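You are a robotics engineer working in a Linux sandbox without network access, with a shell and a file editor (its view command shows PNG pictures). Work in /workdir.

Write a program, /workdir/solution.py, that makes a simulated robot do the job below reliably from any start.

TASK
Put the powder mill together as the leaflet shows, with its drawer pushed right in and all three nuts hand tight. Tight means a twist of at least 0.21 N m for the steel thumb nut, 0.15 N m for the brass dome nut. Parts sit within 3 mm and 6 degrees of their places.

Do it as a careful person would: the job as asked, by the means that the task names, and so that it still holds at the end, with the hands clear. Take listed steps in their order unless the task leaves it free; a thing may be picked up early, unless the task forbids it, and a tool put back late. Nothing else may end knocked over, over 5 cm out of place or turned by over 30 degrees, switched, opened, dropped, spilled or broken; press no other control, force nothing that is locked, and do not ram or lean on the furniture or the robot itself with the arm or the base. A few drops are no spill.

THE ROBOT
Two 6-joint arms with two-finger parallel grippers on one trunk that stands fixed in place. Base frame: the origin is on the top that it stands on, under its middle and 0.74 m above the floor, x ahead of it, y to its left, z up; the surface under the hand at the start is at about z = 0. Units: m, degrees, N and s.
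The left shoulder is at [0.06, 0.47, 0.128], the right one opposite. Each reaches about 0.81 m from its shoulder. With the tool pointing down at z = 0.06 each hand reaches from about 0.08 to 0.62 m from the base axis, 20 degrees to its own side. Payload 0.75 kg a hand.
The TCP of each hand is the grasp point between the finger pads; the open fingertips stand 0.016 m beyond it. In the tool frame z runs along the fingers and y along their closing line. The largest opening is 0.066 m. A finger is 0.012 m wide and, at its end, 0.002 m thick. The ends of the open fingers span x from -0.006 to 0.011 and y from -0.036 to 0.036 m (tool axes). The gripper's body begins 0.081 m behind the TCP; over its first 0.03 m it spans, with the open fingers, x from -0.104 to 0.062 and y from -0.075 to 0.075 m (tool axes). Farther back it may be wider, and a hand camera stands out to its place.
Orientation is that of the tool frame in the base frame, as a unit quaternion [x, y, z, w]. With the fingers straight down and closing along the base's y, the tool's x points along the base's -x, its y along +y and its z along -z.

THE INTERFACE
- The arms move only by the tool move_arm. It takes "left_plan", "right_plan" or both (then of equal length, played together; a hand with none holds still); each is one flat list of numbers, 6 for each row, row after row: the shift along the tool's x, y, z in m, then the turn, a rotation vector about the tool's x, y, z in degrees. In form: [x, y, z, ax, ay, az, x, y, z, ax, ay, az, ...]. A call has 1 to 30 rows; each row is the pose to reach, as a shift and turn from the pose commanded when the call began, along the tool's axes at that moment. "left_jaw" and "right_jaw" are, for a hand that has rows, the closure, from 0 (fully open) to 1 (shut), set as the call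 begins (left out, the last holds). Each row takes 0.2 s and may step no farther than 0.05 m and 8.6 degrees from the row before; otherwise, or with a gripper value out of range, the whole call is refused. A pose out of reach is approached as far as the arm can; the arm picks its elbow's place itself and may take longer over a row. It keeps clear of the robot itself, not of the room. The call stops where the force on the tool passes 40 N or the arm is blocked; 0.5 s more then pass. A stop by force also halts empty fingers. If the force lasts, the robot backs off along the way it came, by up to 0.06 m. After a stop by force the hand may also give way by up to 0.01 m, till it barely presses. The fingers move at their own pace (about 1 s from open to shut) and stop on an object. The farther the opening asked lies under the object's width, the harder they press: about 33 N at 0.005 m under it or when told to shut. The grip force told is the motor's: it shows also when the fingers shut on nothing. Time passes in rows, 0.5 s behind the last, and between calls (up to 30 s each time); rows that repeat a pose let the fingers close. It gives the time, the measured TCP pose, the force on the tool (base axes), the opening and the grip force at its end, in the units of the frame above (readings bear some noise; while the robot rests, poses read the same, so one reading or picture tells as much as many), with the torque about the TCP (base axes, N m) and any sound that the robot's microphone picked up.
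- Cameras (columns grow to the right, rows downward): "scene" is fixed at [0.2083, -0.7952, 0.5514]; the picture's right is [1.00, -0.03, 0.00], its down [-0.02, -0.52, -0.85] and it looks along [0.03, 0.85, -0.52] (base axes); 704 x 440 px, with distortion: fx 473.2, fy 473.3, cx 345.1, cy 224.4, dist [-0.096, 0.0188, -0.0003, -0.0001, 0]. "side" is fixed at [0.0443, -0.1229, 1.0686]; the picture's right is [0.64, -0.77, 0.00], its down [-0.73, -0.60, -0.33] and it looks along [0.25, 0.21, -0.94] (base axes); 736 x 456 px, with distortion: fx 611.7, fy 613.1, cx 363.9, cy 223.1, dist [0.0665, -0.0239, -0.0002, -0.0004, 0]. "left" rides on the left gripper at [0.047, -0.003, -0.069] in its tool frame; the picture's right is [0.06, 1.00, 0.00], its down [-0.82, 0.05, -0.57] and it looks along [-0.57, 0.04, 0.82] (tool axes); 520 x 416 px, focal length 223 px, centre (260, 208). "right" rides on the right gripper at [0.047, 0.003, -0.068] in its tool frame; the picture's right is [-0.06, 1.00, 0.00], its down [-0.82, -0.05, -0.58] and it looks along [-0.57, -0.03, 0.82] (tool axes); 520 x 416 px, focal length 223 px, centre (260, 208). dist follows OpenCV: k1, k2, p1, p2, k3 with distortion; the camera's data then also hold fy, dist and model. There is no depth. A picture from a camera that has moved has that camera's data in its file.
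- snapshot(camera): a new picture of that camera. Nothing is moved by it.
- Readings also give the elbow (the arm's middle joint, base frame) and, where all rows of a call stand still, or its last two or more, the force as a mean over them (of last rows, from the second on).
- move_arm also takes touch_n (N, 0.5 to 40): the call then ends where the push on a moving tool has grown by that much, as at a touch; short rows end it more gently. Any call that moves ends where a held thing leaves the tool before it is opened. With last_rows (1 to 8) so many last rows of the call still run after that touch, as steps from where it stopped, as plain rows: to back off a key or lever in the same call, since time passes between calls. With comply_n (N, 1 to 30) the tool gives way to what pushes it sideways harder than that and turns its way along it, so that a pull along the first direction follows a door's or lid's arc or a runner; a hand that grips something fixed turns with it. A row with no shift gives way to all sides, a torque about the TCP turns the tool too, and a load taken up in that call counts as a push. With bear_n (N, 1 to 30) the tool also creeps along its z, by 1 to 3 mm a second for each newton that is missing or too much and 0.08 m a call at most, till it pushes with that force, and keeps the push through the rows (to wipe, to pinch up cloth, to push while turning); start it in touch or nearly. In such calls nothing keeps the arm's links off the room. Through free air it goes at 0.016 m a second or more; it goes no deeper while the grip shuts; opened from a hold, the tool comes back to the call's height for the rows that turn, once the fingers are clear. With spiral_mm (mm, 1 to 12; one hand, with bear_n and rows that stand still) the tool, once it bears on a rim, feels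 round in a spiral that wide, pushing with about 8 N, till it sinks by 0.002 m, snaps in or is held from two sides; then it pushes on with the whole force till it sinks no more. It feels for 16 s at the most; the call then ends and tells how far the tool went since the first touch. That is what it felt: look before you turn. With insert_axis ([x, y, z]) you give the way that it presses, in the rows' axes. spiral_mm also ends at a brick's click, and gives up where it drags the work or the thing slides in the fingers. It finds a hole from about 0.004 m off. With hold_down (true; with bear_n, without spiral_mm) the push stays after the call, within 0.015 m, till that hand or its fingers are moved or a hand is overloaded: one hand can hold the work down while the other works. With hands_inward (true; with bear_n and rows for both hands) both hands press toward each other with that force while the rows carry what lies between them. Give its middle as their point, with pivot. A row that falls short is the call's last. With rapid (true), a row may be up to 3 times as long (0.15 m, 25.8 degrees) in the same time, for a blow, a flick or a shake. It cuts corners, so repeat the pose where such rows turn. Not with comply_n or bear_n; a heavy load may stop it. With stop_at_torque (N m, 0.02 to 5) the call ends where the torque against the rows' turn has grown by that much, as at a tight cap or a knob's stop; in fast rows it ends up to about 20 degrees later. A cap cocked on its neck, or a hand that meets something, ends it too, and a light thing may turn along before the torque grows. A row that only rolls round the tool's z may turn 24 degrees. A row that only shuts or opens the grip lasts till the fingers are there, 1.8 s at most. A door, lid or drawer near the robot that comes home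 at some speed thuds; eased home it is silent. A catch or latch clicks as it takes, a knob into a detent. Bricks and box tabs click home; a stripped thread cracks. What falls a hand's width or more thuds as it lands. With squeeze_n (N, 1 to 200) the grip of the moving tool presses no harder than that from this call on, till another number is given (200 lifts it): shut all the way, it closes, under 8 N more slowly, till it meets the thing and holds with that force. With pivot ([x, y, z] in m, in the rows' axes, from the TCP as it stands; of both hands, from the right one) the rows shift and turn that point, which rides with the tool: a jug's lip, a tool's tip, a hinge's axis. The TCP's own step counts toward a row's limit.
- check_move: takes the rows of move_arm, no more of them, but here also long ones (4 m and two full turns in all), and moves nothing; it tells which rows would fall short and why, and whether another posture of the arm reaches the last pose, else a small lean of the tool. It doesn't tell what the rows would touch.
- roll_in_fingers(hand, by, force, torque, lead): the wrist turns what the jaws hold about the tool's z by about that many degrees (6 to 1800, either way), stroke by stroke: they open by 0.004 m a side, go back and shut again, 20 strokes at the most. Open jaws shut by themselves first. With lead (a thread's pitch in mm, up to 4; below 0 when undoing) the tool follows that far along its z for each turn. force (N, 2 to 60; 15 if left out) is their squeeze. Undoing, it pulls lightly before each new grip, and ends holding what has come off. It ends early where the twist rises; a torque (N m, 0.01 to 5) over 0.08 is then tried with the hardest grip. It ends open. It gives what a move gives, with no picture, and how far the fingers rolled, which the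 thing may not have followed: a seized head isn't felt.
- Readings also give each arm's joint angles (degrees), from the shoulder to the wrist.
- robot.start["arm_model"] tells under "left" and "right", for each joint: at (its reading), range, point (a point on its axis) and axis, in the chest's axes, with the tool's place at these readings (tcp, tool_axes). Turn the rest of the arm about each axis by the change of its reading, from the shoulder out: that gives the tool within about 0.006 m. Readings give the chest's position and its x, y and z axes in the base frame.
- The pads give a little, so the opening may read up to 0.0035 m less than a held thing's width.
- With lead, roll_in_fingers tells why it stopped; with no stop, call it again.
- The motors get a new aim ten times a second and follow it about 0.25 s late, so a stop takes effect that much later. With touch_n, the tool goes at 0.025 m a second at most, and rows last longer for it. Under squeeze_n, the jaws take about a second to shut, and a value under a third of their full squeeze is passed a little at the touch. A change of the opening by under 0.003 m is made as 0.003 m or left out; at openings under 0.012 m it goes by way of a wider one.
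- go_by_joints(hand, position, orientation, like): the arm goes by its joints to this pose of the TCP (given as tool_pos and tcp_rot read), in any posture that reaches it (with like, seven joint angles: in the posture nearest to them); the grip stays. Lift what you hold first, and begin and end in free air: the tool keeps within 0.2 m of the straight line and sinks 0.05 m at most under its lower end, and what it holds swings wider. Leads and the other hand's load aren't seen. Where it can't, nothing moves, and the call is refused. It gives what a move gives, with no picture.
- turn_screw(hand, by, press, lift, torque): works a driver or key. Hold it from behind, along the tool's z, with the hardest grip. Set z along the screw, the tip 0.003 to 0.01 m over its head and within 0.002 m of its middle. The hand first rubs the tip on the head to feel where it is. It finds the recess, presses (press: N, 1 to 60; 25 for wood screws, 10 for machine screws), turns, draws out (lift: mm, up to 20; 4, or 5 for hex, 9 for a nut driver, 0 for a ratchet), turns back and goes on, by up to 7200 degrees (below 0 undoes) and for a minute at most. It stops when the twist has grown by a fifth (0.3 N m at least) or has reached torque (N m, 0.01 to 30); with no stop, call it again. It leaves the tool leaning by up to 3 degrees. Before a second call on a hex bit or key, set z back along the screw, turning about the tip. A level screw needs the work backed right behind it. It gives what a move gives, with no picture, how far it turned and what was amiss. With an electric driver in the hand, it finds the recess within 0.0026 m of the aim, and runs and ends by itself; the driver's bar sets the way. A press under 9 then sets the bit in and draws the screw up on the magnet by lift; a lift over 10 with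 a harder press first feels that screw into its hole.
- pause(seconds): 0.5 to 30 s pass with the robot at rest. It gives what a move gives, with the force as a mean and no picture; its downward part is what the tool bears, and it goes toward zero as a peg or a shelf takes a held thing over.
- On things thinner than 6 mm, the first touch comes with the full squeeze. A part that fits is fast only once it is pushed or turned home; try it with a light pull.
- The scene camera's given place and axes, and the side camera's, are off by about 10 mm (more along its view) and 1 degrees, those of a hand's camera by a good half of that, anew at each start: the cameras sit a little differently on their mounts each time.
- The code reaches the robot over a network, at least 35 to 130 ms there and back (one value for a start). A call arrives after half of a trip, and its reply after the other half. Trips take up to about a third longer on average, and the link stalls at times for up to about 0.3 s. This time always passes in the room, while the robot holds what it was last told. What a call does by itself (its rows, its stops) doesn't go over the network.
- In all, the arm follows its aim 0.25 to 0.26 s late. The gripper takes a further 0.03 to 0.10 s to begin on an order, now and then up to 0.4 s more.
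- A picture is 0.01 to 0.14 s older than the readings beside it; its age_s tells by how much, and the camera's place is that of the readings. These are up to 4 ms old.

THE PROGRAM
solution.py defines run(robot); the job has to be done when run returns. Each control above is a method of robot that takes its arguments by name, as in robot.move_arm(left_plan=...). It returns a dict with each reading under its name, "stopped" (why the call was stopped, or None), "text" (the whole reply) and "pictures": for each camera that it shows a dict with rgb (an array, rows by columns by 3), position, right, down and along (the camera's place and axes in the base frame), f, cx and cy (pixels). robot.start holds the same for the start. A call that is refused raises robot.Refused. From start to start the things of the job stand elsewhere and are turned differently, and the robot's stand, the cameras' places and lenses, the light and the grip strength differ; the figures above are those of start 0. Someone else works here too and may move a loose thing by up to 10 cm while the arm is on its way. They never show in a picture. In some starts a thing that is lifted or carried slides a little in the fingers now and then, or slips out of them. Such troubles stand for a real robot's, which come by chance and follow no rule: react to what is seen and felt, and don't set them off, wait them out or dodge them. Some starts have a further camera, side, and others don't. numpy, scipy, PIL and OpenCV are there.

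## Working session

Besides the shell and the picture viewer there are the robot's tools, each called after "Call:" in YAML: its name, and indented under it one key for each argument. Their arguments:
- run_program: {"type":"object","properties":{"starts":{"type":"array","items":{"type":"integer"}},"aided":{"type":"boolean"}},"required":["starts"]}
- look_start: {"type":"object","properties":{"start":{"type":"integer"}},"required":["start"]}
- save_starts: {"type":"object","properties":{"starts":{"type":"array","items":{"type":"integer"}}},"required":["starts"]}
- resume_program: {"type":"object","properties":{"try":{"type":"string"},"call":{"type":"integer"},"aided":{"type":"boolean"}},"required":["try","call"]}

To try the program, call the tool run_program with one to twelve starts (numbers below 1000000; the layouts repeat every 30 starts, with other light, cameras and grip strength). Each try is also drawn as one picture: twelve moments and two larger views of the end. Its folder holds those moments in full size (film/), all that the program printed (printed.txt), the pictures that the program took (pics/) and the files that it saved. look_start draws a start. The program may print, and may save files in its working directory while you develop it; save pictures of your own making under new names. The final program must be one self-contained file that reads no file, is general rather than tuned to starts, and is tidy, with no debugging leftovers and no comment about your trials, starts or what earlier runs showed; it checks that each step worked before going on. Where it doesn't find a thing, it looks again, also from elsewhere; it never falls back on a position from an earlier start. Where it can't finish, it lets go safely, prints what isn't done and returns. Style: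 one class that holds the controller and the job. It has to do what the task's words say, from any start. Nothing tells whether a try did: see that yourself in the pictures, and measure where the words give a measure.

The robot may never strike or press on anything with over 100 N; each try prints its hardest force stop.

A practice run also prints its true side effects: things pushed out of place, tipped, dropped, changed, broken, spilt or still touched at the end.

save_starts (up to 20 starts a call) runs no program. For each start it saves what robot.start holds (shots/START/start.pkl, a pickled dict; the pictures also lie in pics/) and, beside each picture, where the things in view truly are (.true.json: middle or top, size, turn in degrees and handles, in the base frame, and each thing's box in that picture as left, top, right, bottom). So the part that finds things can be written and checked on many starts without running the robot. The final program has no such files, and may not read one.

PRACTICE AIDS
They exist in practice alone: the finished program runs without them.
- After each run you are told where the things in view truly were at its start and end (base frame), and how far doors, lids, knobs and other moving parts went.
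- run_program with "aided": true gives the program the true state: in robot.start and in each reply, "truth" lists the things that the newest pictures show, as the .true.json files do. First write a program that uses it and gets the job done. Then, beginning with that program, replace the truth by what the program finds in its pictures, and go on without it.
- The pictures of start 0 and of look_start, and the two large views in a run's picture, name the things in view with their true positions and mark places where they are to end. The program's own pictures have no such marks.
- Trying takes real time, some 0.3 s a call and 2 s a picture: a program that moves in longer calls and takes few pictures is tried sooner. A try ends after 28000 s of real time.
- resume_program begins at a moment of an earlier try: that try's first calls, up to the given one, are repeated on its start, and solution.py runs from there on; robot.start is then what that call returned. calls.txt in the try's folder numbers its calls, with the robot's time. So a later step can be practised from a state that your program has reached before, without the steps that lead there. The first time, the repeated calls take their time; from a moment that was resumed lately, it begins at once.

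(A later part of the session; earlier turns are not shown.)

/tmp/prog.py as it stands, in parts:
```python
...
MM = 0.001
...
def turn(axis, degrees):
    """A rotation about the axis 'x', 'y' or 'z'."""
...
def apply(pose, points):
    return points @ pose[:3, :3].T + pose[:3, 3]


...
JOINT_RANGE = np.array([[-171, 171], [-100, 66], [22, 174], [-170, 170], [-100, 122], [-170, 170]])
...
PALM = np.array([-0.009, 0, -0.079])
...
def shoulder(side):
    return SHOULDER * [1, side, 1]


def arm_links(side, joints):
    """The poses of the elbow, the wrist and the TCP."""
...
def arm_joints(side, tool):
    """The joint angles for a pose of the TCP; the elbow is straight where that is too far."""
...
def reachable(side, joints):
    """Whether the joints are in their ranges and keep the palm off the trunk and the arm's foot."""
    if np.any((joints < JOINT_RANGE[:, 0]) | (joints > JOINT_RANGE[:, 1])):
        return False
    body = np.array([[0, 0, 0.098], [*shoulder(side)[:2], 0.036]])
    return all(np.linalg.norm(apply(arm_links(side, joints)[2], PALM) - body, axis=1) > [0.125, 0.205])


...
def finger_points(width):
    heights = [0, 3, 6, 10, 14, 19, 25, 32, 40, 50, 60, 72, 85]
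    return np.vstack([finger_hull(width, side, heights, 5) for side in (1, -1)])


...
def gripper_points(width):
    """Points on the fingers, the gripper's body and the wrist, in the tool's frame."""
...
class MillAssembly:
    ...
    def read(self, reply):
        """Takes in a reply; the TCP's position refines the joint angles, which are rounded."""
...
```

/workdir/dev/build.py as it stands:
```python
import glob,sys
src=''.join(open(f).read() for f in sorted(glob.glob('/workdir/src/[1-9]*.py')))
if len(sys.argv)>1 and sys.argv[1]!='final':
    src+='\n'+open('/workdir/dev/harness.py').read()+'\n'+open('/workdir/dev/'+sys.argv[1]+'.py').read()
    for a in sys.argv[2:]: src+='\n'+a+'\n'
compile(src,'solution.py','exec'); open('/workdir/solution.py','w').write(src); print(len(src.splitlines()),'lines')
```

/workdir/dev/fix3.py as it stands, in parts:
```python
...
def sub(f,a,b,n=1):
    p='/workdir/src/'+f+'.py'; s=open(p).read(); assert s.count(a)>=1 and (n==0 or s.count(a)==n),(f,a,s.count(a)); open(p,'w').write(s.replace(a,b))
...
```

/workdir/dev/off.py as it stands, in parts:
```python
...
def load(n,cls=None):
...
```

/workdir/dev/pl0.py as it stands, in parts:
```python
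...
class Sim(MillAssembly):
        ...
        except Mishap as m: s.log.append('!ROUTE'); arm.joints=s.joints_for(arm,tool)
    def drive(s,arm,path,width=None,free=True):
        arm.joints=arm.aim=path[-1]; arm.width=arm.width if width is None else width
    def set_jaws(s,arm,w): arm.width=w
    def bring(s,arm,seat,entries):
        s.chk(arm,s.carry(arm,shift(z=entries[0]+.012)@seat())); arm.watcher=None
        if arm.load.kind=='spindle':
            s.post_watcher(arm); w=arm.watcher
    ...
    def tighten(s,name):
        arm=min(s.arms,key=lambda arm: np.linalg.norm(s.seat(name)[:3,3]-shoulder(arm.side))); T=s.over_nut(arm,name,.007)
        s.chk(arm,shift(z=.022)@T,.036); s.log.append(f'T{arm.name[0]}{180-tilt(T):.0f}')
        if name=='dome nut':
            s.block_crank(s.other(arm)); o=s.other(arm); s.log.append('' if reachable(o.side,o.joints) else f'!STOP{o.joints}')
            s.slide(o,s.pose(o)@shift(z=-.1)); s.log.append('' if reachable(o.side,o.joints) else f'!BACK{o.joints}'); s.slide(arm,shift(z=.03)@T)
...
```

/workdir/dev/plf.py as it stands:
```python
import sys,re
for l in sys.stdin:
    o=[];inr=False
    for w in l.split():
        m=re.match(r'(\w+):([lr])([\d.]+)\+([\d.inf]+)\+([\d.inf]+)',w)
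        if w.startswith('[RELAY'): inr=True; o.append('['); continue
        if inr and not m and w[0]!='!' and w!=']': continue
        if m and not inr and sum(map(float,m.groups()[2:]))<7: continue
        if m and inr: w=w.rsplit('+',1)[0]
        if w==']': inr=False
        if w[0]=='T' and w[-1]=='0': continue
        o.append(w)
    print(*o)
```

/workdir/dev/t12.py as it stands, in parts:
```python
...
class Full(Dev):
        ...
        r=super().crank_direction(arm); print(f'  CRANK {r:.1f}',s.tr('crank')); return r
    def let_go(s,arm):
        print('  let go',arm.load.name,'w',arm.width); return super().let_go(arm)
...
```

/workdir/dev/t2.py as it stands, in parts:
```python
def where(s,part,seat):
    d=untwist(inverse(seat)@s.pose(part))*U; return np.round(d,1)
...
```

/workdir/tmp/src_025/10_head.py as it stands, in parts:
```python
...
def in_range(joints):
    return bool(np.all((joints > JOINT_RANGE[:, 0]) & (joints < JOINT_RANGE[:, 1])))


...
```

View /workdir/tmp/a.png

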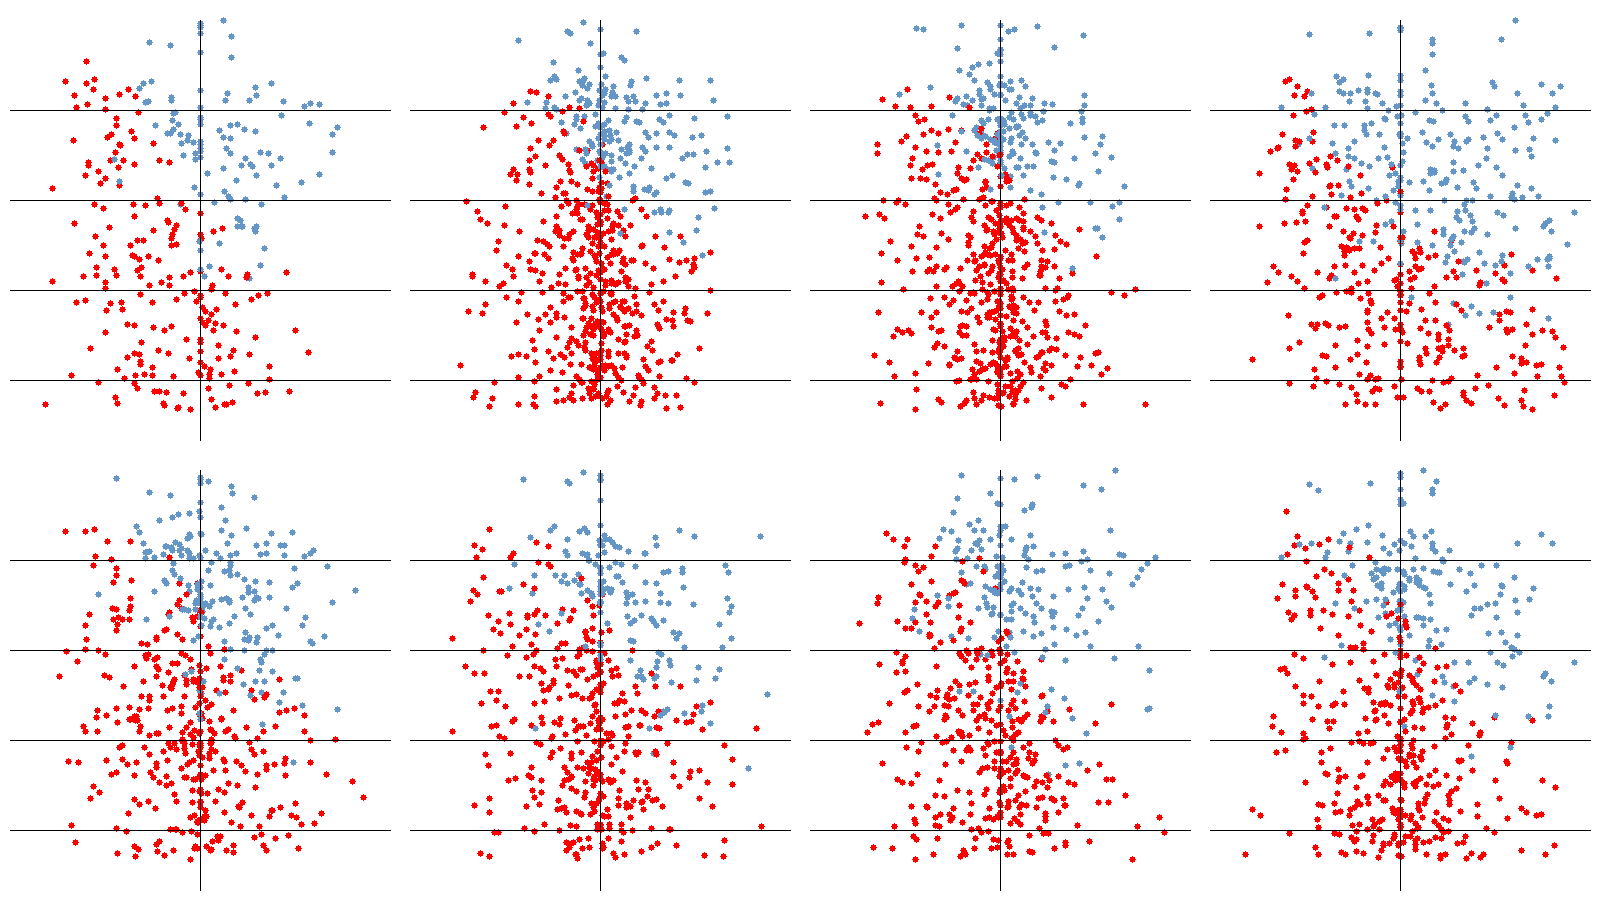

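```bash
cd /workdir/dev; cat > pr5.py <<'E'
exec(open('pr4.py').read().split("D=[c for")[0])
for name,sel in (('shoulder',lambda c:c[2][1,3]*c[0]>.18),('trunk',lambda c:c[2][1,3]*c[0]<=.18)):
    D=[c for c in C if sel(c) and c[2][2,3]<.15]; y=np.array(['body' in c[3] for c in D]); T=np.array([c[2] for c in D])
    cen=np.array([shoulder(c[0])*[1,1,0]*(name=='shoulder') for c in D])
    G=gripper_points(.066); P=np.einsum('nij,kj->nki',T[:,:3,:3],G)+T[:,None,:3,3]-cen[:,None]
    nf=len(finger_points(.066))
    for nm,Q in (('all',P),('fingers',P[:,:nf])):
      for z in (-.02,0,.01,.02,.03,.05,.08):
        d=np.linalg.norm(Q-[0,0,z],axis=2).min(1); th=min(np.arange(.02,.2,.001),key=lambda t:((d<t)!=y).sum())
        print(name,nm,len(D),z,'th %.3f'%th,'wrong',((d<th)!=y).sum(),np.percentile(d[y],[97,99,100]),np.percentile(d[~y],[0,1,3]))
    def dist(p):
        K=p[:-1].reshape(-1,4); K=np.vstack([K,K*[1,-1,1,1]]); P=np.einsum('nij,kj->nki',T[:,:3,:3],K[:,:3])+T[:,None,:3,3]
        return (np.linalg.norm(P-cen[:,None]-[0,0,p[-1]],axis=2)-K[:,3]).min(1)
    o=0 if name=='shoulder' else -.07
    for p in (np.r_[0,.035,0,.125+o,0,.04,-.07,.15+o,.02],np.r_[0,.035,0,.125+o,0,.04,-.07,.15+o,-.08,0,-.12,.13+o,.02]):
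        for s in (.006,.003,.0015):
            p=minimize(lambda p:(np.logaddexp(0,np.where(y,1,-1)*dist(p)/s)).sum()+30*p@p,p,method='BFGS').x
        d=dist(p); print(name,len(D),y.sum(),p,'wrong',((d<0)!=y).sum(),np.sort(d[y])[-6:],np.sort(d[~y])[:6])
E
python pr5.py
```

```text
Counter({(False, True): 1459, (False, False): 972})
shoulder all 2852 -0.02 th 0.134 wrong 223 [0.139 0.144 0.156] [0.097 0.107 0.121]
shoulder all 2852 0 th 0.124 wrong 219 [0.128 0.132 0.139] [0.077 0.096 0.108]
shoulder all 2852 0.01 th 0.118 wrong 222 [0.123 0.128 0.134] [0.068 0.088 0.102]
shoulder all 2852 0.02 th 0.117 wrong 229 [0.119 0.123 0.129] [0.059 0.08  0.095]
shoulder all 2852 0.03 th 0.112 wrong 243 [0.115 0.119 0.125] [0.05  0.075 0.089]
shoulder all 2852 0.05 th 0.108 wrong 282 [0.108 0.113 0.117] [0.034 0.064 0.077]
shoulder all 2852 0.08 th 0.092 wrong 339 [0.102 0.111 0.12 ] [0.016 0.05  0.06 ]
shoulder fingers 2852 -0.02 th 0.140 wrong 256 [0.149 0.163 0.201] [0.104 0.121 0.132]
shoulder fingers 2852 0 th 0.131 wrong 208 [0.137 0.152 0.194] [0.1   0.113 0.123]
shoulder fingers 2852 0.01 th 0.126 wrong 181 [0.132 0.147 0.192] [0.099 0.112 0.12 ]
shoulder fingers 2852 0.02 th 0.122 wrong 175 [0.127 0.143 0.189] [0.099 0.108 0.118]
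shoulder fingers 2852 0.03 th 0.119 wrong 159 [0.123 0.14  0.188] [0.095 0.108 0.114]
shoulder fingers 2852 0.05 th 0.113 wrong 155 [0.116 0.133 0.186] [0.085 0.102 0.108]
shoulder fingers 2852 0.08 th 0.109 wrong 208 [0.114 0.129 0.187] [0.072 0.087 0.099]
shoulder 2852 1551 [ 0.001  0.035 -0.031  0.142 -0.011  0.019 -0.121  0.181  0.035] wrong 116 [0.009 0.011 0.014 0.016 0.016 0.017] [-0.017 -0.017 -0.016 -0.016 -0.015 -0.014]
shoulder 2852 1551 [ 0.001  0.033 -0.023  0.137 -0.003  0.029 -0.08   0.161 -0.104  0.015 -0.147  0.127  0.036] wrong 102 [0.009 0.009 0.009 0.009 0.013 0.017] [-0.019 -0.017 -0.014 -0.014 -0.012 -0.012]
trunk all 1365 -0.02 th 0.075 wrong 135 [0.112 0.132 0.168] [0.019 0.066 0.074]
trunk all 1365 0 th 0.065 wrong 109 [0.099 0.115 0.156] [0.011 0.055 0.064]
trunk all 1365 0.01 th 0.060 wrong 104 [0.095 0.107 0.147] [0.011 0.048 0.059]
trunk all 1365 0.02 th 0.055 wrong 101 [0.086 0.099 0.137] [0.009 0.04  0.054]
trunk all 1365 0.03 th 0.052 wrong 102 [0.079 0.094 0.127] [0.005 0.034 0.048]
trunk all 1365 0.05 th 0.041 wrong 109 [0.063 0.086 0.107] [0.005 0.021 0.034]
trunk all 1365 0.08 th 0.026 wrong 131 [0.056 0.067 0.08 ] [0.004 0.01  0.019]
trunk fingers 1365 -0.02 th 0.077 wrong 153 [0.139 0.145 0.168] [0.062 0.07  0.078]
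trunk fingers 1365 0 th 0.065 wrong 130 [0.126 0.133 0.156] [0.055 0.063 0.067]
trunk fingers 1365 0.01 th 0.060 wrong 118 [0.121 0.128 0.151] [0.054 0.06  0.063]
trunk fingers 1365 0.02 th 0.057 wrong 108 [0.114 0.122 0.146] [0.048 0.056 0.059]
trunk fingers 1365 0.03 th 0.053 wrong 99 [0.108 0.115 0.141] [0.042 0.053 0.056]
trunk fingers 1365 0.05 th 0.047 wrong 100 [0.096 0.105 0.131] [0.035 0.045 0.05 ]
trunk fingers 1365 0.08 th 0.035 wrong 123 [0.086 0.096 0.116] [0.026 0.033 0.039]
trunk 1365 256 [ 0.     0.013 -0.031  0.084 -0.014 -0.    -0.087  0.105  0.068] wrong 68 [0.014 0.019 0.02  0.02  0.021 0.048] [-0.026 -0.016 -0.012 -0.009 -0.009 -0.009]
trunk 1365 256 [ 0.001  0.012 -0.026  0.083 -0.     0.022 -0.084  0.088 -0.098  0.    -0.067  0.053  0.068] wrong 45 [0.011 0.012 0.013 0.018 0.021 0.033] [-0.016 -0.016 -0.011 -0.007 -0.006 -0.006]
```

```bash
cd /workdir/dev; python - <<'E'
from fix3 import sub
sub('10_head','''def reachable(side, joints):
    """Whether the joints are in their ranges and keep the palm off the trunk and the arm's foot."""
    if np.any((joints < JOINT_RANGE[:, 0]) | (joints > JOINT_RANGE[:, 1])):
        return False
    body = np.array([[0, 0, 0.098], [*shoulder(side)[:2], 0.036]])
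    return all(np.linalg.norm(apply(arm_links(side, joints)[2], PALM) - body, axis=1) > [0.125, 0.205])
''','''def in_range(joints):
    return bool(np.all((joints > JOINT_RANGE[:, 0]) & (joints < JOINT_RANGE[:, 1])))


def body_room(side, joints):
    """Roughly how far the hand is from where the robot stops it, near the trunk or the arm's foot."""
    hand = apply(arm_links(side, joints)[2], np.array([(0, 30, -30), (0, -30, -30), (-11, 0, -120)]) * MM)
    body = np.array([(0, 0, 0.068), (*shoulder(side)[:2], 0.035)])
    radii = np.add.outer([0.03, 0.03, 0.07], [0.045, 0.114])
    return np.min(np.linalg.norm(hand[:, None] - body, axis=2) - radii)
''')
sub('10_head','PALM = np.array([-0.009, 0, -0.079])\n','')
sub('60_plan',"if reachable(arm.side, arm_joints(arm.side, tool)):\n                yield arm_joints(arm.side, tool)","station = arm_joints(arm.side, tool)\n            if in_range(station) and body_room(arm.side, station) > 0.015:\n                yield station")
sub('60_plan',"if np.abs(high - low).max() > 60 or not (reachable(arm.side, high) and reachable(arm.side, low)):","if not (in_range(low) and in_range(high)) or np.abs(high - low).max() > 60:")
sub('60_plan',"""        if room == 0:
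            return np.inf
""","""        cramped = max(0, 0.025 - body_room(arm.side, low)) if room else np.inf
        if cramped > 0.04:
            return np.inf
""")
sub('60_plan',"return (0.016 / room + max","return (0.016 / room + 300 * cramped + max")
sub('50_motion',"""        for start in range(0, len(aims), 30):
            batch = aims[start:start + 30]
""","""        for start in range(0, len(aims), 21):
            batch = aims[start:start + 21]
""")
sub('50_motion','"""Plays joint aims as rows of move_arm."""','"""Plays joint aims as rows of move_arm, in calls that turn the tool by less than half a turn."""')
E
sed -i 's/reachable(o.side,o.joints)/in_range(o.joints)/' pl0.py; (python pl0.py 0 > ../tmp/p0.txt 2>&1 & python pl0.py 1 > ../tmp/p1.txt 2>&1; wait); cat ../tmp/p0.txt ../tmp/p1.txt | sed 's/W\[[^]]*\] [0-9.]*//' | python plf.py
python - <<'E'
s=open('t12.py').read()
s=s.replace("    def let_go(s,arm):","""    lags=[]
    def drive(s,arm,path,width=None,free=True):
        j0=arm.joints; super().drive(arm,path,width,free); s.lags.append(dict(n=s.robot.n,arm=arm.name,j0=j0,goal=path[-1],prev=path[-2] if len(path)>1 else j0,aim=arm.aim,j1=arm.joints,free=free,load=arm.load and arm.load.name,lag=arm.lag))
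    def checkpoint(s,tag):
        super().checkpoint(tag); pickle.dump(s.lags,open('lags.pkl','wb'))
    def let_go(s,arm):""")
open('t12.py','w').write(s)
E
python build.py t12
```

```text
0 br:r1.0+1.2+4.9 [ cr:l6.0+1.2 ] 21s
2 [ br:r0.0+0.9 ] [ co:r0.0+0.7 ] [ dr:l0.0+1.0 ] [ cr:r6.0+4.1 ] 23s
4 [ th1:l0.0+2.3 ] 19s
6 [ co:r0.0+0.9 ] [ ri:l0.0+0.9 ] 23s
8 th1:r1.5+4.7+2.5 19s
10 [ br:r0.5+1.2 ] [ th1:r0.0+1.4 ] dr:l1.5+2.6+3.9 [ ri:l0.5+1.0 ] [ cr:r5.0+2.2 ] 25s
12 [ ho:l0.0+0.8 ] [ dr:l0.0+0.7 ] [ ri:l0.5+1.5 ] th1:r1.5+4.7+2.5 26s
14 [ br:r0.0+0.9 ] [ ri:l0.0+0.7 ] 22s
16 [ cr:r0.0+1.2 ] th1:r1.5+4.7+2.5 Tl1 20s
18 [ th1:r5.0+4.6 ] [ cr:l0.0+0.8 ] [ ri:l0.0+1.0 ] ho:r1.5+1.3+4.4 25s
20 [ co:r0.0+0.7 ] [ cr:r5.5+2.1 ] 19s
22 [ ri:l0.0+0.9 ] dr:l1.1+4.4+2.5 cr:r2.0+2.5+2.6 20s
24 [ co:r0.0+0.8 ] ho:r2.5+4.0+2.6 19s
26 [ ri:l0.0+1.3 ] th1:r1.5+4.7+2.4 [ cr:r5.0+1.3 ] 17s
28 [ th1:r0.0+0.9 ] dr:r1.5+3.1+3.9 cr:r1.0+4.5+2.5 do:r2.0+3.6+2.6 13s
1 [ cr:l0.0+1.0 ] Tr1 17s
3 [ ri:l0.0+0.7 ] [ dr:l0.0+1.1 ] dr:r1.5+3.9+3.9 21s
5 [ co:r0.0+2.3 ] [ ri:l0.5+1.1 ] 21s
7 [ co:r0.0+4.2 ] 21s
9 [ th1:l0.0+0.7 ] dr:r1.5+3.9+3.9 18s
11 dr:l1.5+4.4+3.9 co:r1.0+4.3+2.4 18s
13 [ cr:l0.0+1.1 ] dr:l1.5+2.6+3.9 ri:l0.5+1.0+8.2 19s
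15 cr:r1.0+8.6+2.1 16s
17 [ cr:r0.0+1.3 ] 19s
19 dr:r1.5+2.6+3.9 17s
21 Tr1 18s
23 dr:r1.1+4.5+2.5 [ br:l9.0+2.8 !ROUTE ] 20s
25 17s
27 [ ri:r0.0+0.7 ] [ th1:r0.0+4.2 ] cr:r0.5+4.2+3.2 Tl1 23s
29 [ ri:r0.0+0.8 ] co:r1.5+5.8+3.5 21s
1931 lines
```

Call:
run_program:
  starts: [30,31,34,35,36,37,38,39,40,41,42,58]
  aided: true

```text
start 30: the program ran to its end; ended at 424 s after 287 calls; force stops 0; side effects: none; picture: runs/028_start30/film.png
truly, at the start (base frame, m): powder drawer middle [0.161, 0.164, 0.017], turned -67.0 degrees; ring burr middle [0.215, 0.397, 0.011], turned -87.0 degrees; burr spindle middle [0.369, 0.305, 0.078], turned -87.0 degrees; brass hopper middle [0.49, 0.28, 0.027], turned 84.0 degrees; green bridge bar middle [0.398, -0.161, 0.006], turned -102.0 degrees; cream spacer collar middle [0.322, -0.353, 0.009], turned -107.0 degrees; red crank middle [0.315, 0.138, 0.022], turned -165.0 degrees; steel thumb nut middle [0.305, -0.085, 0.007], turned 132.0 degrees; steel thumb nut middle [0.228, -0.226, 0.007], turned -22.0 degrees; brass dome nut middle [0.351, -0.272, 0.011], turned 101.0 degrees; mill leaflet middle [0.573, -0.001, 0.133], turned -89.0 degrees; red spring clip middle [0.25, 0.469, 0.016], turned -80.0 degrees; red spring clip middle [0.345, 0.474, 0.016], turned -92.0 degrees
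truly, at the end (base frame, m): powder drawer middle [0.326, 0.026, 0.025], turned -87.0 degrees; ring burr middle [0.343, 0.028, 0.073], turned -100.0 degrees; burr spindle middle [0.369, 0.305, 0.078], turned -85.0 degrees; brass hopper middle [0.49, 0.28, 0.027], turned 84.0 degrees; green bridge bar middle [0.398, -0.161, 0.006], turned -102.0 degrees; cream spacer collar middle [0.322, -0.353, 0.009], turned -107.0 degrees; red crank middle [0.315, 0.138, 0.022], turned -165.0 degrees; steel thumb nut middle [0.305, -0.085, 0.007], turned 132.0 degrees; steel thumb nut middle [0.228, -0.226, 0.007], turned -22.0 degrees; brass dome nut middle [0.351, -0.272, 0.011], turned 101.0 degrees; red spring clip middle [0.345, 0.474, 0.016], turned -92.0 degrees; red spring clip middle [0.25, 0.469, 0.016], turned -80.0 degrees; pale mould half middle [0.301, 0.561, 0.023], turned 8.0 degrees; mill leaflet middle [0.573, -0.001, 0.133], turned -89.0 degrees
#131 put in the spindle: the spindle slipped out of the fingers
#162 put in the spindle: the spindle is not where it was
#192 put in the spindle: the spindle is not where it was
#222 put in the spindle: the spindle is not where it was
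#252 put in the spindle: the spindle is not where it was
#283 put in the spindle: the spindle is not where it was
calls 287 steps 5 wall 601 cpu 117 {'go_by_joints': (14, 8), 'snapshot': (99, 48), 'move_arm': (174, 270)}

start 31: the program ran to its end; ended at 1070 s after 807 calls; force stops 3, the hardest at 54 N; side effects: none; picture: runs/028_start31/film.png
truly, at the start (base frame, m): powder drawer middle [0.23, 0.203, 0.017], turned -166.0 degrees; ring burr middle [0.147, 0.329, 0.011], turned -178.0 degrees; burr spindle middle [0.391, 0.265, 0.078], turned -94.0 degrees; brass hopper middle [0.403, 0.132, 0.027], turned -104.0 degrees; green bridge bar middle [0.408, -0.153, 0.006], turned 67.0 degrees; cream spacer collar middle [0.439, -0.301, 0.009], turned -155.0 degrees; red crank middle [0.157, 0.042, 0.022], turned -139.0 degrees; steel thumb nut middle [0.164, -0.071, 0.007], turned 82.0 degrees; steel thumb nut middle [0.248, -0.172, 0.007], turned -59.0 degrees; brass dome nut middle [0.472, -0.151, 0.011], turned -82.0 degrees; mill leaflet middle [0.61, -0.105, 0.133], turned -94.0 degrees; red spring clip middle [0.293, 0.442, 0.016], turned -87.0 degrees; red spring clip middle [0.388, 0.436, 0.016], turned -99.0 degrees; pale mould half middle [0.355, 0.528, 0.023], turned 1.0 degrees
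truly, at the end (base frame, m): powder drawer middle [0.315, -0.006, 0.025], turned -93.0 degrees; ring burr middle [0.332, -0.007, 0.073], turned 177.0 degrees; burr spindle middle [0.332, -0.007, 0.12], turned -39.0 degrees; brass hopper middle [0.333, -0.008, 0.097], turned -16.0 degrees; green bridge bar middle [0.333, -0.007, 0.136], turned 86.0 degrees; cream spacer collar middle [0.332, -0.007, 0.151], turned -116.0 degrees; red crank middle [0.298, -0.024, 0.182], turned -154.0 degrees; steel thumb nut middle [0.336, 0.045, 0.149], turned 80.0 degrees; steel thumb nut middle [0.329, -0.058, 0.149], turned -137.0 degrees; brass dome nut middle [0.331, -0.007, 0.189], turned -38.0 degrees; red spring clip middle [0.293, 0.442, 0.016], turned -87.0 degrees; pale mould half middle [0.355, 0.528, 0.023], turned 1.0 degrees; red spring clip middle [0.388, 0.436, 0.016], turned -99.0 degrees; mould leaflet middle [0.619, 0.686, 0.133], turned -94.0 degrees
#773 turn the crank to its place: the right arm fell short: stopped in row 9 (right hand): the force on the tool passed its lim
#777 turn the crank to its place: the right arm fell short: stopped in row 4 (right hand): the force on the tool passed its lim
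calls 807 steps 18 wall 1554 cpu 76 {'go_by_joints': (17, 27), 'snapshot': (162, 82), 'move_arm': (628, 1217)}

start 34: the program ran to its end; ended at 1080 s after 736 calls; force stops 3, the hardest at 60 N; side effects: none; picture: runs/028_start34/film.png
truly, at the start (base frame, m): powder drawer middle [0.207, 0.162, 0.017], turned 30.0 degrees; ring burr middle [0.438, 0.362, 0.011], turned -87.0 degrees; burr spindle middle [0.391, 0.262, 0.078], turned -95.0 degrees; brass hopper middle [0.393, 0.131, 0.027], turned 73.0 degrees; green bridge bar middle [0.153, -0.18, 0.006], turned 99.0 degrees; cream spacer collar middle [0.447, -0.114, 0.009], turned 175.0 degrees; red crank middle [0.255, -0.206, 0.022], turned 80.0 degrees; steel thumb nut middle [0.201, -0.002, 0.007], turned 141.0 degrees; steel thumb nut middle [0.364, -0.128, 0.007], turned 104.0 degrees; brass dome nut middle [0.35, -0.184, 0.011], turned -71.0 degrees; mill leaflet middle [0.614, -0.01, 0.133], turned -95.0 degrees; red spring clip middle [0.297, 0.442, 0.016], turned -88.0 degrees; red spring clip middle [0.392, 0.433, 0.016], turned -100.0 degrees
truly, at the end (base frame, m): powder drawer middle [0.309, -0.005, 0.025], turned -96.0 degrees; ring burr middle [0.326, -0.008, 0.073], turned -122.0 degrees; burr spindle middle [0.326, -0.007, 0.12], turned 20.0 degrees; brass hopper middle [0.326, -0.009, 0.097], turned 174.0 degrees; green bridge bar middle [0.326, -0.007, 0.136], turned 84.0 degrees; cream spacer collar middle [0.326, -0.007, 0.151], turned 153.0 degrees; red crank middle [0.292, -0.024, 0.183], turned -154.0 degrees; steel thumb nut middle [0.33, 0.044, 0.149], turned 60.0 degrees; steel thumb nut middle [0.321, -0.059, 0.149], turned 114.0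 degrees; brass dome nut middle [0.326, -0.007, 0.189], turned 18.0 degrees; red spring clip middle [0.297, 0.442, 0.016], turned -88.0 degrees; pale mould half middle [0.361, 0.526, 0.023], turned 0.0 degrees; red spring clip middle [0.392, 0.433, 0.016], turned -100.0 degrees; mould leaflet middle [0.629, 0.677, 0.133], turned -95.0 degrees
#384 tighten the thumb nut 1: the left arm fell short: stopped in row 21 (left hand): the force on the tool passed its limit at
calls 736 steps 18 wall 1529 cpu 81 {'go_by_joints': (14, 21), 'snapshot': (153, 81), 'move_arm': (569, 1197)}

start 35: the program ran to its end; ended at 1051 s after 738 calls; force stops 0; side effects: none; picture: runs/028_start35/film.png
truly, at the start (base frame, m): powder drawer middle [0.222, 0.017, 0.017], turned -168.0 degrees; ring burr middle [0.368, 0.226, 0.011], turned 62.0 degrees; burr spindle middle [0.356, 0.143, 0.078], turned -83.0 degrees; brass hopper middle [0.409, -0.019, 0.027], turned -49.0 degrees; green bridge bar middle [0.497, -0.446, 0.006], turned -99.0 degrees; cream spacer collar middle [0.225, -0.126, 0.009], turned 116.0 degrees; red crank middle [0.451, -0.286, 0.022], turned 57.0 degrees; steel thumb nut middle [0.294, -0.311, 0.007], turned -167.0 degrees; steel thumb nut middle [0.235, -0.253, 0.007], turned 85.0 degrees; brass dome nut middle [0.405, -0.38, 0.011], turned -109.0 degrees; pale mould half middle [0.27, 0.394, 0.023], turned 12.0 degrees; mould leaflet middle [0.5, 0.599, 0.133], turned -83.0 degrees; red spring clip middle [0.32, 0.31, 0.016], turned -88.0 degrees; red spring clip middle [0.226, 0.298, 0.016], turned -76.0 degrees; dark mould half middle [0.226, 0.742, 0.023], turned 3.0 degrees
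truly, at the end (base frame, m): powder drawer middle [0.333, -0.136, 0.025], turned -83.0 degrees; ring burr middle [0.351, -0.135, 0.073], turned 130.0 degrees; burr spindle middle [0.35, -0.135, 0.12], turned -27.0 degrees; brass hopper middle [0.351, -0.134, 0.097], turned 13.0 degrees; green bridge bar middle [0.35, -0.135, 0.136], turned -83.0 degrees; cream spacer collar middle [0.349, -0.135, 0.151], turned 168.0 degrees; red crank middle [0.32, -0.159, 0.182], turned -142.0 degrees; steel thumb nut middle [0.357, -0.186, 0.149], turned -147.0 degrees; steel thumb nut middle [0.344, -0.083, 0.149], turned -148.0 degrees; brass dome nut middle [0.349, -0.136, 0.189], turned -11.0 degrees; pale mould half middle [0.27, 0.394, 0.023], turned 12.0 degrees; mould leaflet middle [0.5, 0.599, 0.133], turned -83.0 degrees; red spring clip middle [0.32, 0.31, 0.016], turned -88.0 degrees; red spring clip middle [0.226, 0.298, 0.016], turned -76.0 degrees; dark mould half middle [0.226, 0.742, 0.023], turned 3.0 degrees; piercing pin middle [0.238, 0.839, 0.042], turned -83.0 degrees
#55 start the drawer: the drawer is not where it was
calls 738 steps 18 wall 1462 cpu 94 {'go_by_joints': (11, 12), 'snapshot': (158, 82), 'move_arm': (569, 1122)}

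start 36: the program ran to its end; ended at 279 s after 231 calls; force stops 0; side effects: none; picture: runs/028_start36/film.png
truly, at the start (base frame, m): powder drawer middle [0.175, 0.016, 0.017], turned 149.0 degrees; ring burr middle [0.253, 0.278, 0.011], turned 131.0 degrees; burr spindle middle [0.339, 0.18, 0.078], turned -89.0 degrees; brass hopper middle [0.379, 0.06, 0.027], turned -54.0 degrees; green bridge bar middle [0.097, -0.258, 0.006], turned 78.0 degrees; cream spacer collar middle [0.158, -0.124, 0.009], turned -73.0 degrees; red crank middle [0.344, -0.205, 0.022], turned 170.0 degrees; steel thumb nut middle [0.195, -0.273, 0.007], turned 152.0 degrees; steel thumb nut middle [0.435, -0.223, 0.007], turned -156.0 degrees; brass dome nut middle [0.341, -0.383, 0.011], turned 138.0 degrees; mould leaflet middle [0.528, 0.619, 0.133], turned -89.0 degrees; pale mould half middle [0.279, 0.439, 0.023], turned 6.0 degrees; red spring clip middle [0.32, 0.35, 0.016], turned -94.0 degrees; red spring clip middle [0.225, 0.348, 0.016], turned -82.0 degrees; mill leaflet middle [0.583, -0.09, 0.133], turned -89.0 degrees; dark mould half middle [0.271, 0.789, 0.023], turned -3.0 degrees
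truly, at the end (base frame, m): powder drawer middle [0.287, -0.095, 0.025], turned -89.0 degrees; ring burr middle [0.305, -0.095, 0.073], turned -76.0 degrees; burr spindle middle [0.339, 0.18, 0.078], turned -89.0 degrees; brass hopper middle [0.379, 0.06, 0.027], turned -54.0 degrees; green bridge bar middle [0.097, -0.258, 0.006], turned 78.0 degrees; cream spacer collar middle [0.261, -0.277, 0.009], turned 137.0 degrees; red crank middle [0.344, -0.205, 0.022], turned 170.0 degrees; steel thumb nut middle [0.195, -0.273, 0.007], turned 152.0 degrees; steel thumb nut middle [0.435, -0.223, 0.007], turned -156.0 degrees; brass dome nut middle [0.341, -0.383, 0.011], turned 138.0 degrees; red spring clip middle [0.32, 0.35, 0.016], turned -94.0 degrees; red spring clip middle [0.225, 0.348, 0.016], turned -82.0 degrees; pale mould half middle [0.279, 0.439, 0.023], turned 6.0 degrees; mill leaflet middle [0.583, -0.09, 0.133], turned -89.0 degrees
#198 put in the spindle: the spindle is not where it was
calls 231 steps 5 wall 426 cpu 44 {'go_by_joints': (13, 7), 'snapshot': (46, 23), 'move_arm': (172, 202)}

start 37: the program ran to its end; ended at 1133 s after 786 calls; force stops 0; side effects: none; picture: runs/028_start37/film.png
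truly, at the start (base frame, m): powder drawer middle [0.291, 0.186, 0.017], turned -162.0 degrees; ring burr middle [0.343, 0.382, 0.011], turned 89.0 degrees; burr spindle middle [0.381, 0.307, 0.078], turned -94.0 degrees; brass hopper middle [0.429, 0.204, 0.027], turned 50.0 degrees; green bridge bar middle [0.235, -0.1, 0.006], turned -84.0 degrees; cream spacer collar middle [0.2, 0.013, 0.009], turned 113.0 degrees; red crank middle [0.099, -0.205, 0.022], turned -22.0 degrees; steel thumb nut middle [0.115, -0.006, 0.007], turned -37.0 degrees; steel thumb nut middle [0.322, -0.188, 0.007], turned 30.0 degrees; brass dome nut middle [0.34, -0.255, 0.011], turned 96.0 degrees; mill leaflet middle [0.593, -0.013, 0.133], turned -94.0 degrees; red spring clip middle [0.377, 0.478, 0.016], turned -99.0 degrees; red spring clip middle [0.283, 0.484, 0.016], turned -87.0 degrees
truly, at the end (base frame, m): powder drawer middle [0.305, 0.038, 0.025], turned -94.0 degrees; ring burr middle [0.322, 0.035, 0.073], turned -95.0 degrees; burr spindle middle [0.321, 0.035, 0.12], turned 23.0 degrees; brass hopper middle [0.322, 0.034, 0.097], turned 152.0 degrees; green bridge bar middle [0.322, 0.036, 0.136], turned -94.0 degrees; cream spacer collar middle [0.321, 0.035, 0.151], turned -128.0 degrees; red crank middle [0.288, 0.017, 0.182], turned -152.0 degrees; steel thumb nut middle [0.325, 0.087, 0.149], turned -10.0 degrees; steel thumb nut middle [0.318, -0.016, 0.149], turned 25.0 degrees; brass dome nut middle [0.321, 0.035, 0.189], turned -23.0 degrees; red spring clip middle [0.283, 0.484, 0.016], turned -87.0 degrees; red spring clip middle [0.377, 0.478, 0.016], turned -99.0 degrees; pale mould half middle [0.345, 0.57, 0.023], turned 1.0 degrees; mould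 leaflet middle [0.609, 0.727, 0.133], turned -94.0 degrees
#147 put in the ring burr: the ring burr slipped out of the fingers
calls 786 steps 18 wall 1568 cpu 88 {'go_by_joints': (13, 18), 'snapshot': (164, 88), 'move_arm': (609, 1217)}

start 38: the program ran to its end; ended at 1072 s after 811 calls; force stops 2, the hardest at 58 N; side effects: none; picture: runs/028_start38/film.png
truly, at the start (base frame, m): powder drawer middle [0.212, 0.18, 0.017], turned 70.0 degrees; ring burr middle [0.412, 0.403, 0.011], turned -172.0 degrees; burr spindle middle [0.335, 0.302, 0.078], turned -85.0 degrees; brass hopper middle [0.367, 0.192, 0.027], turned 94.0 degrees; green bridge bar middle [0.183, -0.312, 0.006], turned 132.0 degrees; cream spacer collar middle [0.485, -0.251, 0.009], turned 79.0 degrees; red crank middle [0.407, -0.175, 0.022], turned -98.0 degrees; steel thumb nut middle [0.275, -0.066, 0.007], turned 102.0 degrees; steel thumb nut middle [0.273, -0.167, 0.007], turned 143.0 degrees; brass dome nut middle [0.445, -0.332, 0.011], turned -40.0 degrees; mill leaflet middle [0.599, 0.004, 0.133], turned -83.0 degrees; red spring clip middle [0.306, 0.47, 0.016], turned -90.0 degrees; red spring clip middle [0.211, 0.462, 0.016], turned -78.0 degrees
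truly, at the end (base frame, m): powder drawer middle [0.3, 0.022, 0.025], turned -85.0 degrees; ring burr middle [0.317, 0.024, 0.073], turned 148.0 degrees; burr spindle middle [0.316, 0.024, 0.12], turned -150.0 degrees; brass hopper middle [0.317, 0.024, 0.097], turned -165.0 degrees; green bridge bar middle [0.317, 0.025, 0.136], turned -86.0 degrees; cream spacer collar middle [0.316, 0.024, 0.151], turned 34.0 degrees; red crank middle [0.285, 0.003, 0.182], turned -145.0 degrees; steel thumb nut middle [0.313, 0.076, 0.149], turned 95.0 degrees; steel thumb nut middle [0.321, -0.027, 0.149], turned 132.0 degrees; brass dome nut middle [0.316, 0.024, 0.189], turned 127.0 degrees; red spring clip middle [0.306, 0.47, 0.016], turned -90.0 degrees; red spring clip middle [0.211, 0.462, 0.016], turned -78.0 degrees; pale mould half middle [0.26, 0.557, 0.023], turned 10.0 degrees; mould leaflet middle [0.498, 0.751, 0.133], turned -85.0 degrees
#494 tighten the thumb nut 2: the right arm fell short: stopped in row 21 (right hand): the force on the tool passed its limit 
calls 811 steps 18 wall 1477 cpu 84 {'go_by_joints': (13, 16), 'snapshot': (164, 83), 'move_arm': (634, 1149)}

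start 39: the program ran to its end; ended at 1037 s after 783 calls; force stops 0; side effects: none; picture: runs/028_start39/film.png
truly, at the start (base frame, m): powder drawer middle [0.324, 0.196, 0.017], turned -84.0 degrees; ring burr middle [0.189, 0.285, 0.011], turned -45.0 degrees; burr spindle middle [0.374, 0.266, 0.078], turned -99.0 degrees; brass hopper middle [0.064, 0.28, 0.027], turned 11.0 degrees; green bridge bar middle [0.141, -0.205, 0.006], turned 68.0 degrees; cream spacer collar middle [0.375, -0.158, 0.009], turned -47.0 degrees; red crank middle [0.34, -0.242, 0.022], turned -150.0 degrees; steel thumb nut middle [0.142, 0.055, 0.007], turned 87.0 degrees; steel thumb nut middle [0.129, -0.09, 0.007], turned -27.0 degrees; brass dome nut middle [0.152, -0.351, 0.011], turned 31.0 degrees; mill leaflet middle [0.564, -0.015, 0.133], turned -97.0 degrees; red spring clip middle [0.291, 0.451, 0.016], turned -92.0 degrees; red spring clip middle [0.385, 0.436, 0.016], turned -104.0 degrees
truly, at the end (base frame, m): powder drawer middle [0.275, 0.004, 0.025], turned -99.0 degrees; ring burr middle [0.292, 0.0, 0.073], turned -54.0 degrees; burr spindle middle [0.291, 0.001, 0.12], turned -164.0 degrees; brass hopper middle [0.292, 0.0, 0.097], turned -62.0 degrees; green bridge bar middle [0.292, 0.001, 0.136], turned 81.0 degrees; cream spacer collar middle [0.291, 0.001, 0.151], turned -33.0 degrees; red crank middle [0.256, -0.014, 0.182], turned -158.0 degrees; steel thumb nut middle [0.3, 0.052, 0.149], turned 84.0 degrees; steel thumb nut middle [0.284, -0.051, 0.149], turned -63.0 degrees; brass dome nut middle [0.291, 0.0, 0.189], turned 117.0 degrees; red spring clip middle [0.291, 0.451, 0.016], turned -92.0 degrees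; pale mould half middle [0.36, 0.531, 0.023], turned -4.0 degrees; red spring clip middle [0.385, 0.436, 0.016], turned -104.0 degrees; mould leaflet middle [0.637, 0.665, 0.133], turned -99.0 degrees
calls 783 steps 18 wall 1560 cpu 72 {'go_by_joints': (14, 21), 'snapshot': (153, 76), 'move_arm': (616, 1236)}

start 40: the program ran to its end; ended at 1182 s after 873 calls; force stops 0; side effects: none; picture: runs/028_start40/film.png
truly, at the start (base frame, m): powder drawer middle [0.201, 0.114, 0.017], turned -143.0 degrees; ring burr middle [0.314, 0.155, 0.011], turned 78.0 degrees; burr spindle middle [0.381, 0.198, 0.078], turned -99.0 degrees; brass hopper middle [0.406, 0.064, 0.027], turned -148.0 degrees; green bridge bar middle [0.101, -0.101, 0.006], turned -88.0 degrees; cream spacer collar middle [0.288, -0.355, 0.009], turned -153.0 degrees; red crank middle [0.392, -0.08, 0.022], turned -63.0 degrees; steel thumb nut middle [0.167, -0.057, 0.007], turned -179.0 degrees; steel thumb nut middle [0.255, -0.217, 0.007], turned 15.0 degrees; brass dome nut middle [0.211, -0.359, 0.011], turned -39.0 degrees; mill leaflet middle [0.578, -0.103, 0.133], turned -99.0 degrees; red spring clip middle [0.3, 0.384, 0.016], turned -92.0 degrees; red spring clip middle [0.394, 0.368, 0.016], turned -104.0 degrees
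truly, at the end (base frame, m): powder drawer middle [0.279, -0.064, 0.025], turned -100.0 degrees; ring burr middle [0.296, -0.067, 0.073], turned 98.0 degrees; burr spindle middle [0.295, -0.068, 0.12], turned 135.0 degrees; brass hopper middle [0.296, -0.068, 0.097], turned -92.0 degrees; green bridge bar middle [0.296, -0.067, 0.136], turned -100.0 degrees; cream spacer collar middle [0.295, -0.067, 0.151], turned -120.0 degrees; red crank middle [0.259, -0.081, 0.182], turned -159.0 degrees; steel thumb nut middle [0.288, -0.118, 0.149], turned 39.0 degrees; steel thumb nut middle [0.305, -0.015, 0.149], turned 177.0 degrees; brass dome nut middle [0.294, -0.068, 0.189], turned 59.0 degrees; pale mould half middle [0.37, 0.463, 0.023], turned -4.0 degrees; red spring clip middle [0.3, 0.384, 0.016], turned -92.0 degrees; red spring clip middle [0.394, 0.368, 0.016], turned -104.0 degrees; mould leaflet middle [0.648, 0.594, 0.133], turned -99.0 degrees; dark mould half middle [0.427, 0.809, 0.023], turned -13.0 degrees
#354 put in the thumb nut 1: the thumb nut 1 slipped out of the fingers
#414 put in the thumb nut 2: the thumb nut 2 is not where it was
calls 873 steps 18 wall 1705 cpu 102 {'go_by_joints': (16, 23), 'snapshot': (191, 89), 'move_arm': (666, 1358)}

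start 41: the program ran to its end; ended at 420 s after 285 calls; force stops 0; side effects: none; picture: runs/028_start41/film.png
truly, at the start (base frame, m): powder drawer middle [0.181, 0.117, 0.017], turned -2.0 degrees; ring burr middle [0.166, 0.292, 0.011], turned -97.0 degrees; burr spindle middle [0.39, 0.231, 0.078], turned -103.0 degrees; brass hopper middle [0.337, 0.094, 0.027], turned -113.0 degrees; green bridge bar middle [0.142, -0.176, 0.006], turned -127.0 degrees; cream spacer collar middle [0.353, -0.09, 0.009], turned 164.0 degrees; red crank middle [0.419, -0.06, 0.022], turned -113.0 degrees; steel thumb nut middle [0.384, -0.157, 0.007], turned 65.0 degrees; steel thumb nut middle [0.287, -0.161, 0.007], turned -49.0 degrees; brass dome nut middle [0.271, -0.36, 0.011], turned -1.0 degrees; mill leaflet middle [0.562, -0.088, 0.133], turned -105.0 degrees; red spring clip middle [0.412, 0.401, 0.016], turned -108.0 degrees; red spring clip middle [0.32, 0.422, 0.016], turned -96.0 degrees; pale mould half middle [0.394, 0.497, 0.023], turned -8.0 degrees
truly, at the end (base frame, m): powder drawer middle [0.273, -0.024, 0.025], turned -103.0 degrees; ring burr middle [0.29, -0.028, 0.073], turned -110.0 degrees; burr spindle middle [0.389, 0.232, 0.078], turned -103.0 degrees; brass hopper middle [0.337, 0.094, 0.027], turned -113.0 degrees; green bridge bar middle [0.142, -0.176, 0.006], turned -127.0 degrees; cream spacer collar middle [0.353, -0.09, 0.009], turned 164.0 degrees; red crank middle [0.419, -0.06, 0.022], turned -113.0 degrees; steel thumb nut middle [0.384, -0.157, 0.007], turned 65.0 degrees; steel thumb nut middle [0.287, -0.161, 0.007], turned -49.0 degrees; brass dome nut middle [0.271, -0.36, 0.011], turned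 -1.0 degrees; red spring clip middle [0.412, 0.401, 0.016], turned -108.0 degrees; red spring clip middle [0.32, 0.422, 0.016], turned -96.0 degrees; pale mould half middle [0.394, 0.497, 0.023], turned -8.0 degrees; mill leaflet middle [0.562, -0.088, 0.133], turned -105.0 degrees
#144 put in the spindle: the spindle slipped out of the fingers
#174 put in the spindle: the spindle is not where it was
#204 put in the spindle: the spindle is not where it was
#234 put in the spindle: the spindle is not where it was
#264 put in the spindle: the spindle is not where it was
calls 285 steps 5 wall 585 cpu 103 {'go_by_joints': (17, 10), 'snapshot': (87, 48), 'move_arm': (181, 263)}

start 42: the program ran to its end; ended at 1132 s after 782 calls; force stops 0; side effects: none; picture: runs/028_start42/film.png
truly, at the start (base frame, m): powder drawer middle [0.429, 0.159, 0.017], turned -136.0 degrees; ring burr middle [0.387, 0.327, 0.011], turned -178.0 degrees; burr spindle middle [0.381, 0.257, 0.078], turned -92.0 degrees; brass hopper middle [0.162, -0.015, 0.027], turned -133.0 degrees; green bridge bar middle [0.18, -0.199, 0.006], turned -26.0 degrees; cream spacer collar middle [0.358, -0.253, 0.009], turned 36.0 degrees; red crank middle [0.301, -0.354, 0.022], turned 23.0 degrees; steel thumb nut middle [0.267, -0.103, 0.007], turned -149.0 degrees; steel thumb nut middle [0.386, -0.156, 0.007], turned -54.0 degrees; brass dome nut middle [0.32, -0.192, 0.011], turned -60.0 degrees; mill leaflet middle [0.608, 0.061, 0.133], turned -91.0 degrees; red spring clip middle [0.277, 0.43, 0.016], turned -85.0 degrees; red spring clip middle [0.372, 0.427, 0.016], turned -97.0 degrees
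truly, at the end (base frame, m): powder drawer middle [0.315, -0.015, 0.025], turned -92.0 degrees; ring burr middle [0.333, -0.017, 0.073], turned 92.0 degrees; burr spindle middle [0.332, -0.017, 0.12], turned -96.0 degrees; brass hopper middle [0.333, -0.018, 0.097], turned 7.0 degrees; green bridge bar middle [0.332, -0.016, 0.136], turned -92.0 degrees; cream spacer collar middle [0.332, -0.017, 0.151], turned 44.0 degrees; red crank middle [0.299, -0.036, 0.182], turned -151.0 degrees; steel thumb nut middle [0.334, 0.035, 0.149], turned -154.0 degrees; steel thumb nut middle [0.33, -0.069, 0.149], turned 32.0 degrees; brass dome nut middle [0.331, -0.017, 0.189], turned 68.0 degrees; red spring clip middle [0.277, 0.43, 0.016], turned -85.0 degrees; pale mould half middle [0.336, 0.518, 0.023], turned 3.0 degrees; red spring clip middle [0.372, 0.427, 0.016], turned -97.0 degrees; mould leaflet middle [0.595, 0.684, 0.133], turned -92.0 degrees
#56 start the drawer: the drawer is not where it was
calls 782 steps 18 wall 1652 cpu 99 {'go_by_joints': (15, 24), 'snapshot': (165, 85), 'move_arm': (602, 1289)}

start 58: the program ran to its end; ended at 1060 s after 748 calls; force stops 0; side effects: none; picture: runs/028_start58/film.png
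truly, at the start (base frame, m): powder drawer middle [0.202, 0.163, 0.017], turned -176.0 degrees; ring burr middle [0.216, 0.28, 0.011], turned 5.0 degrees; burr spindle middle [0.384, 0.255, 0.078], turned -100.0 degrees; brass hopper middle [0.353, 0.16, 0.027], turned -177.0 degrees; green bridge bar middle [0.094, -0.22, 0.006], turned 100.0 degrees; cream spacer collar middle [0.232, -0.364, 0.009], turned -15.0 degrees; red crank middle [0.329, -0.158, 0.022], turned -94.0 degrees; steel thumb nut middle [0.121, -0.019, 0.007], turned -101.0 degrees; steel thumb nut middle [0.256, -0.189, 0.007], turned 32.0 degrees; brass dome nut middle [0.148, -0.371, 0.011], turned -140.0 degrees; mill leaflet middle [0.507, -0.072, 0.133], turned -101.0 degrees; red spring clip middle [0.306, 0.442, 0.016], turned -93.0 degrees; red spring clip middle [0.4, 0.425, 0.016], turned -105.0 degrees
truly, at the end (base frame, m): powder drawer middle [0.278, -0.004, 0.025], turned -100.0 degrees; ring burr middle [0.295, -0.009, 0.073], turned -7.0 degrees; burr spindle middle [0.294, -0.008, 0.12], turned -167.0 degrees; brass hopper middle [0.295, -0.01, 0.097], turned -81.0 degrees; green bridge bar middle [0.294, -0.008, 0.136], turned 80.0 degrees; cream spacer collar middle [0.294, -0.008, 0.151], turned 0.0 degrees; red crank middle [0.257, -0.02, 0.182], turned -162.0 degrees; steel thumb nut middle [0.285, -0.059, 0.149], turned 161.0 degrees; steel thumb nut middle [0.304, 0.043, 0.149], turned 84.0 degrees; brass dome nut middle [0.293, -0.008, 0.189], turned -57.0 degrees; red spring clip middle [0.306, 0.442, 0.016], turned -93.0 degrees; pale mould half middle [0.377, 0.521, 0.023], turned -5.0 degrees; red spring clip middle [0.4, 0.425, 0.016], turned -105.0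 degrees; mould leaflet middle [0.658, 0.647, 0.133], turned -100.0 degrees
#37 start the drawer: the thumb nut 1 is not where it was
calls 748 steps 18 wall 1480 cpu 96 {'go_by_joints': (10, 13), 'snapshot': (162, 82), 'move_arm': (576, 1140)}
```

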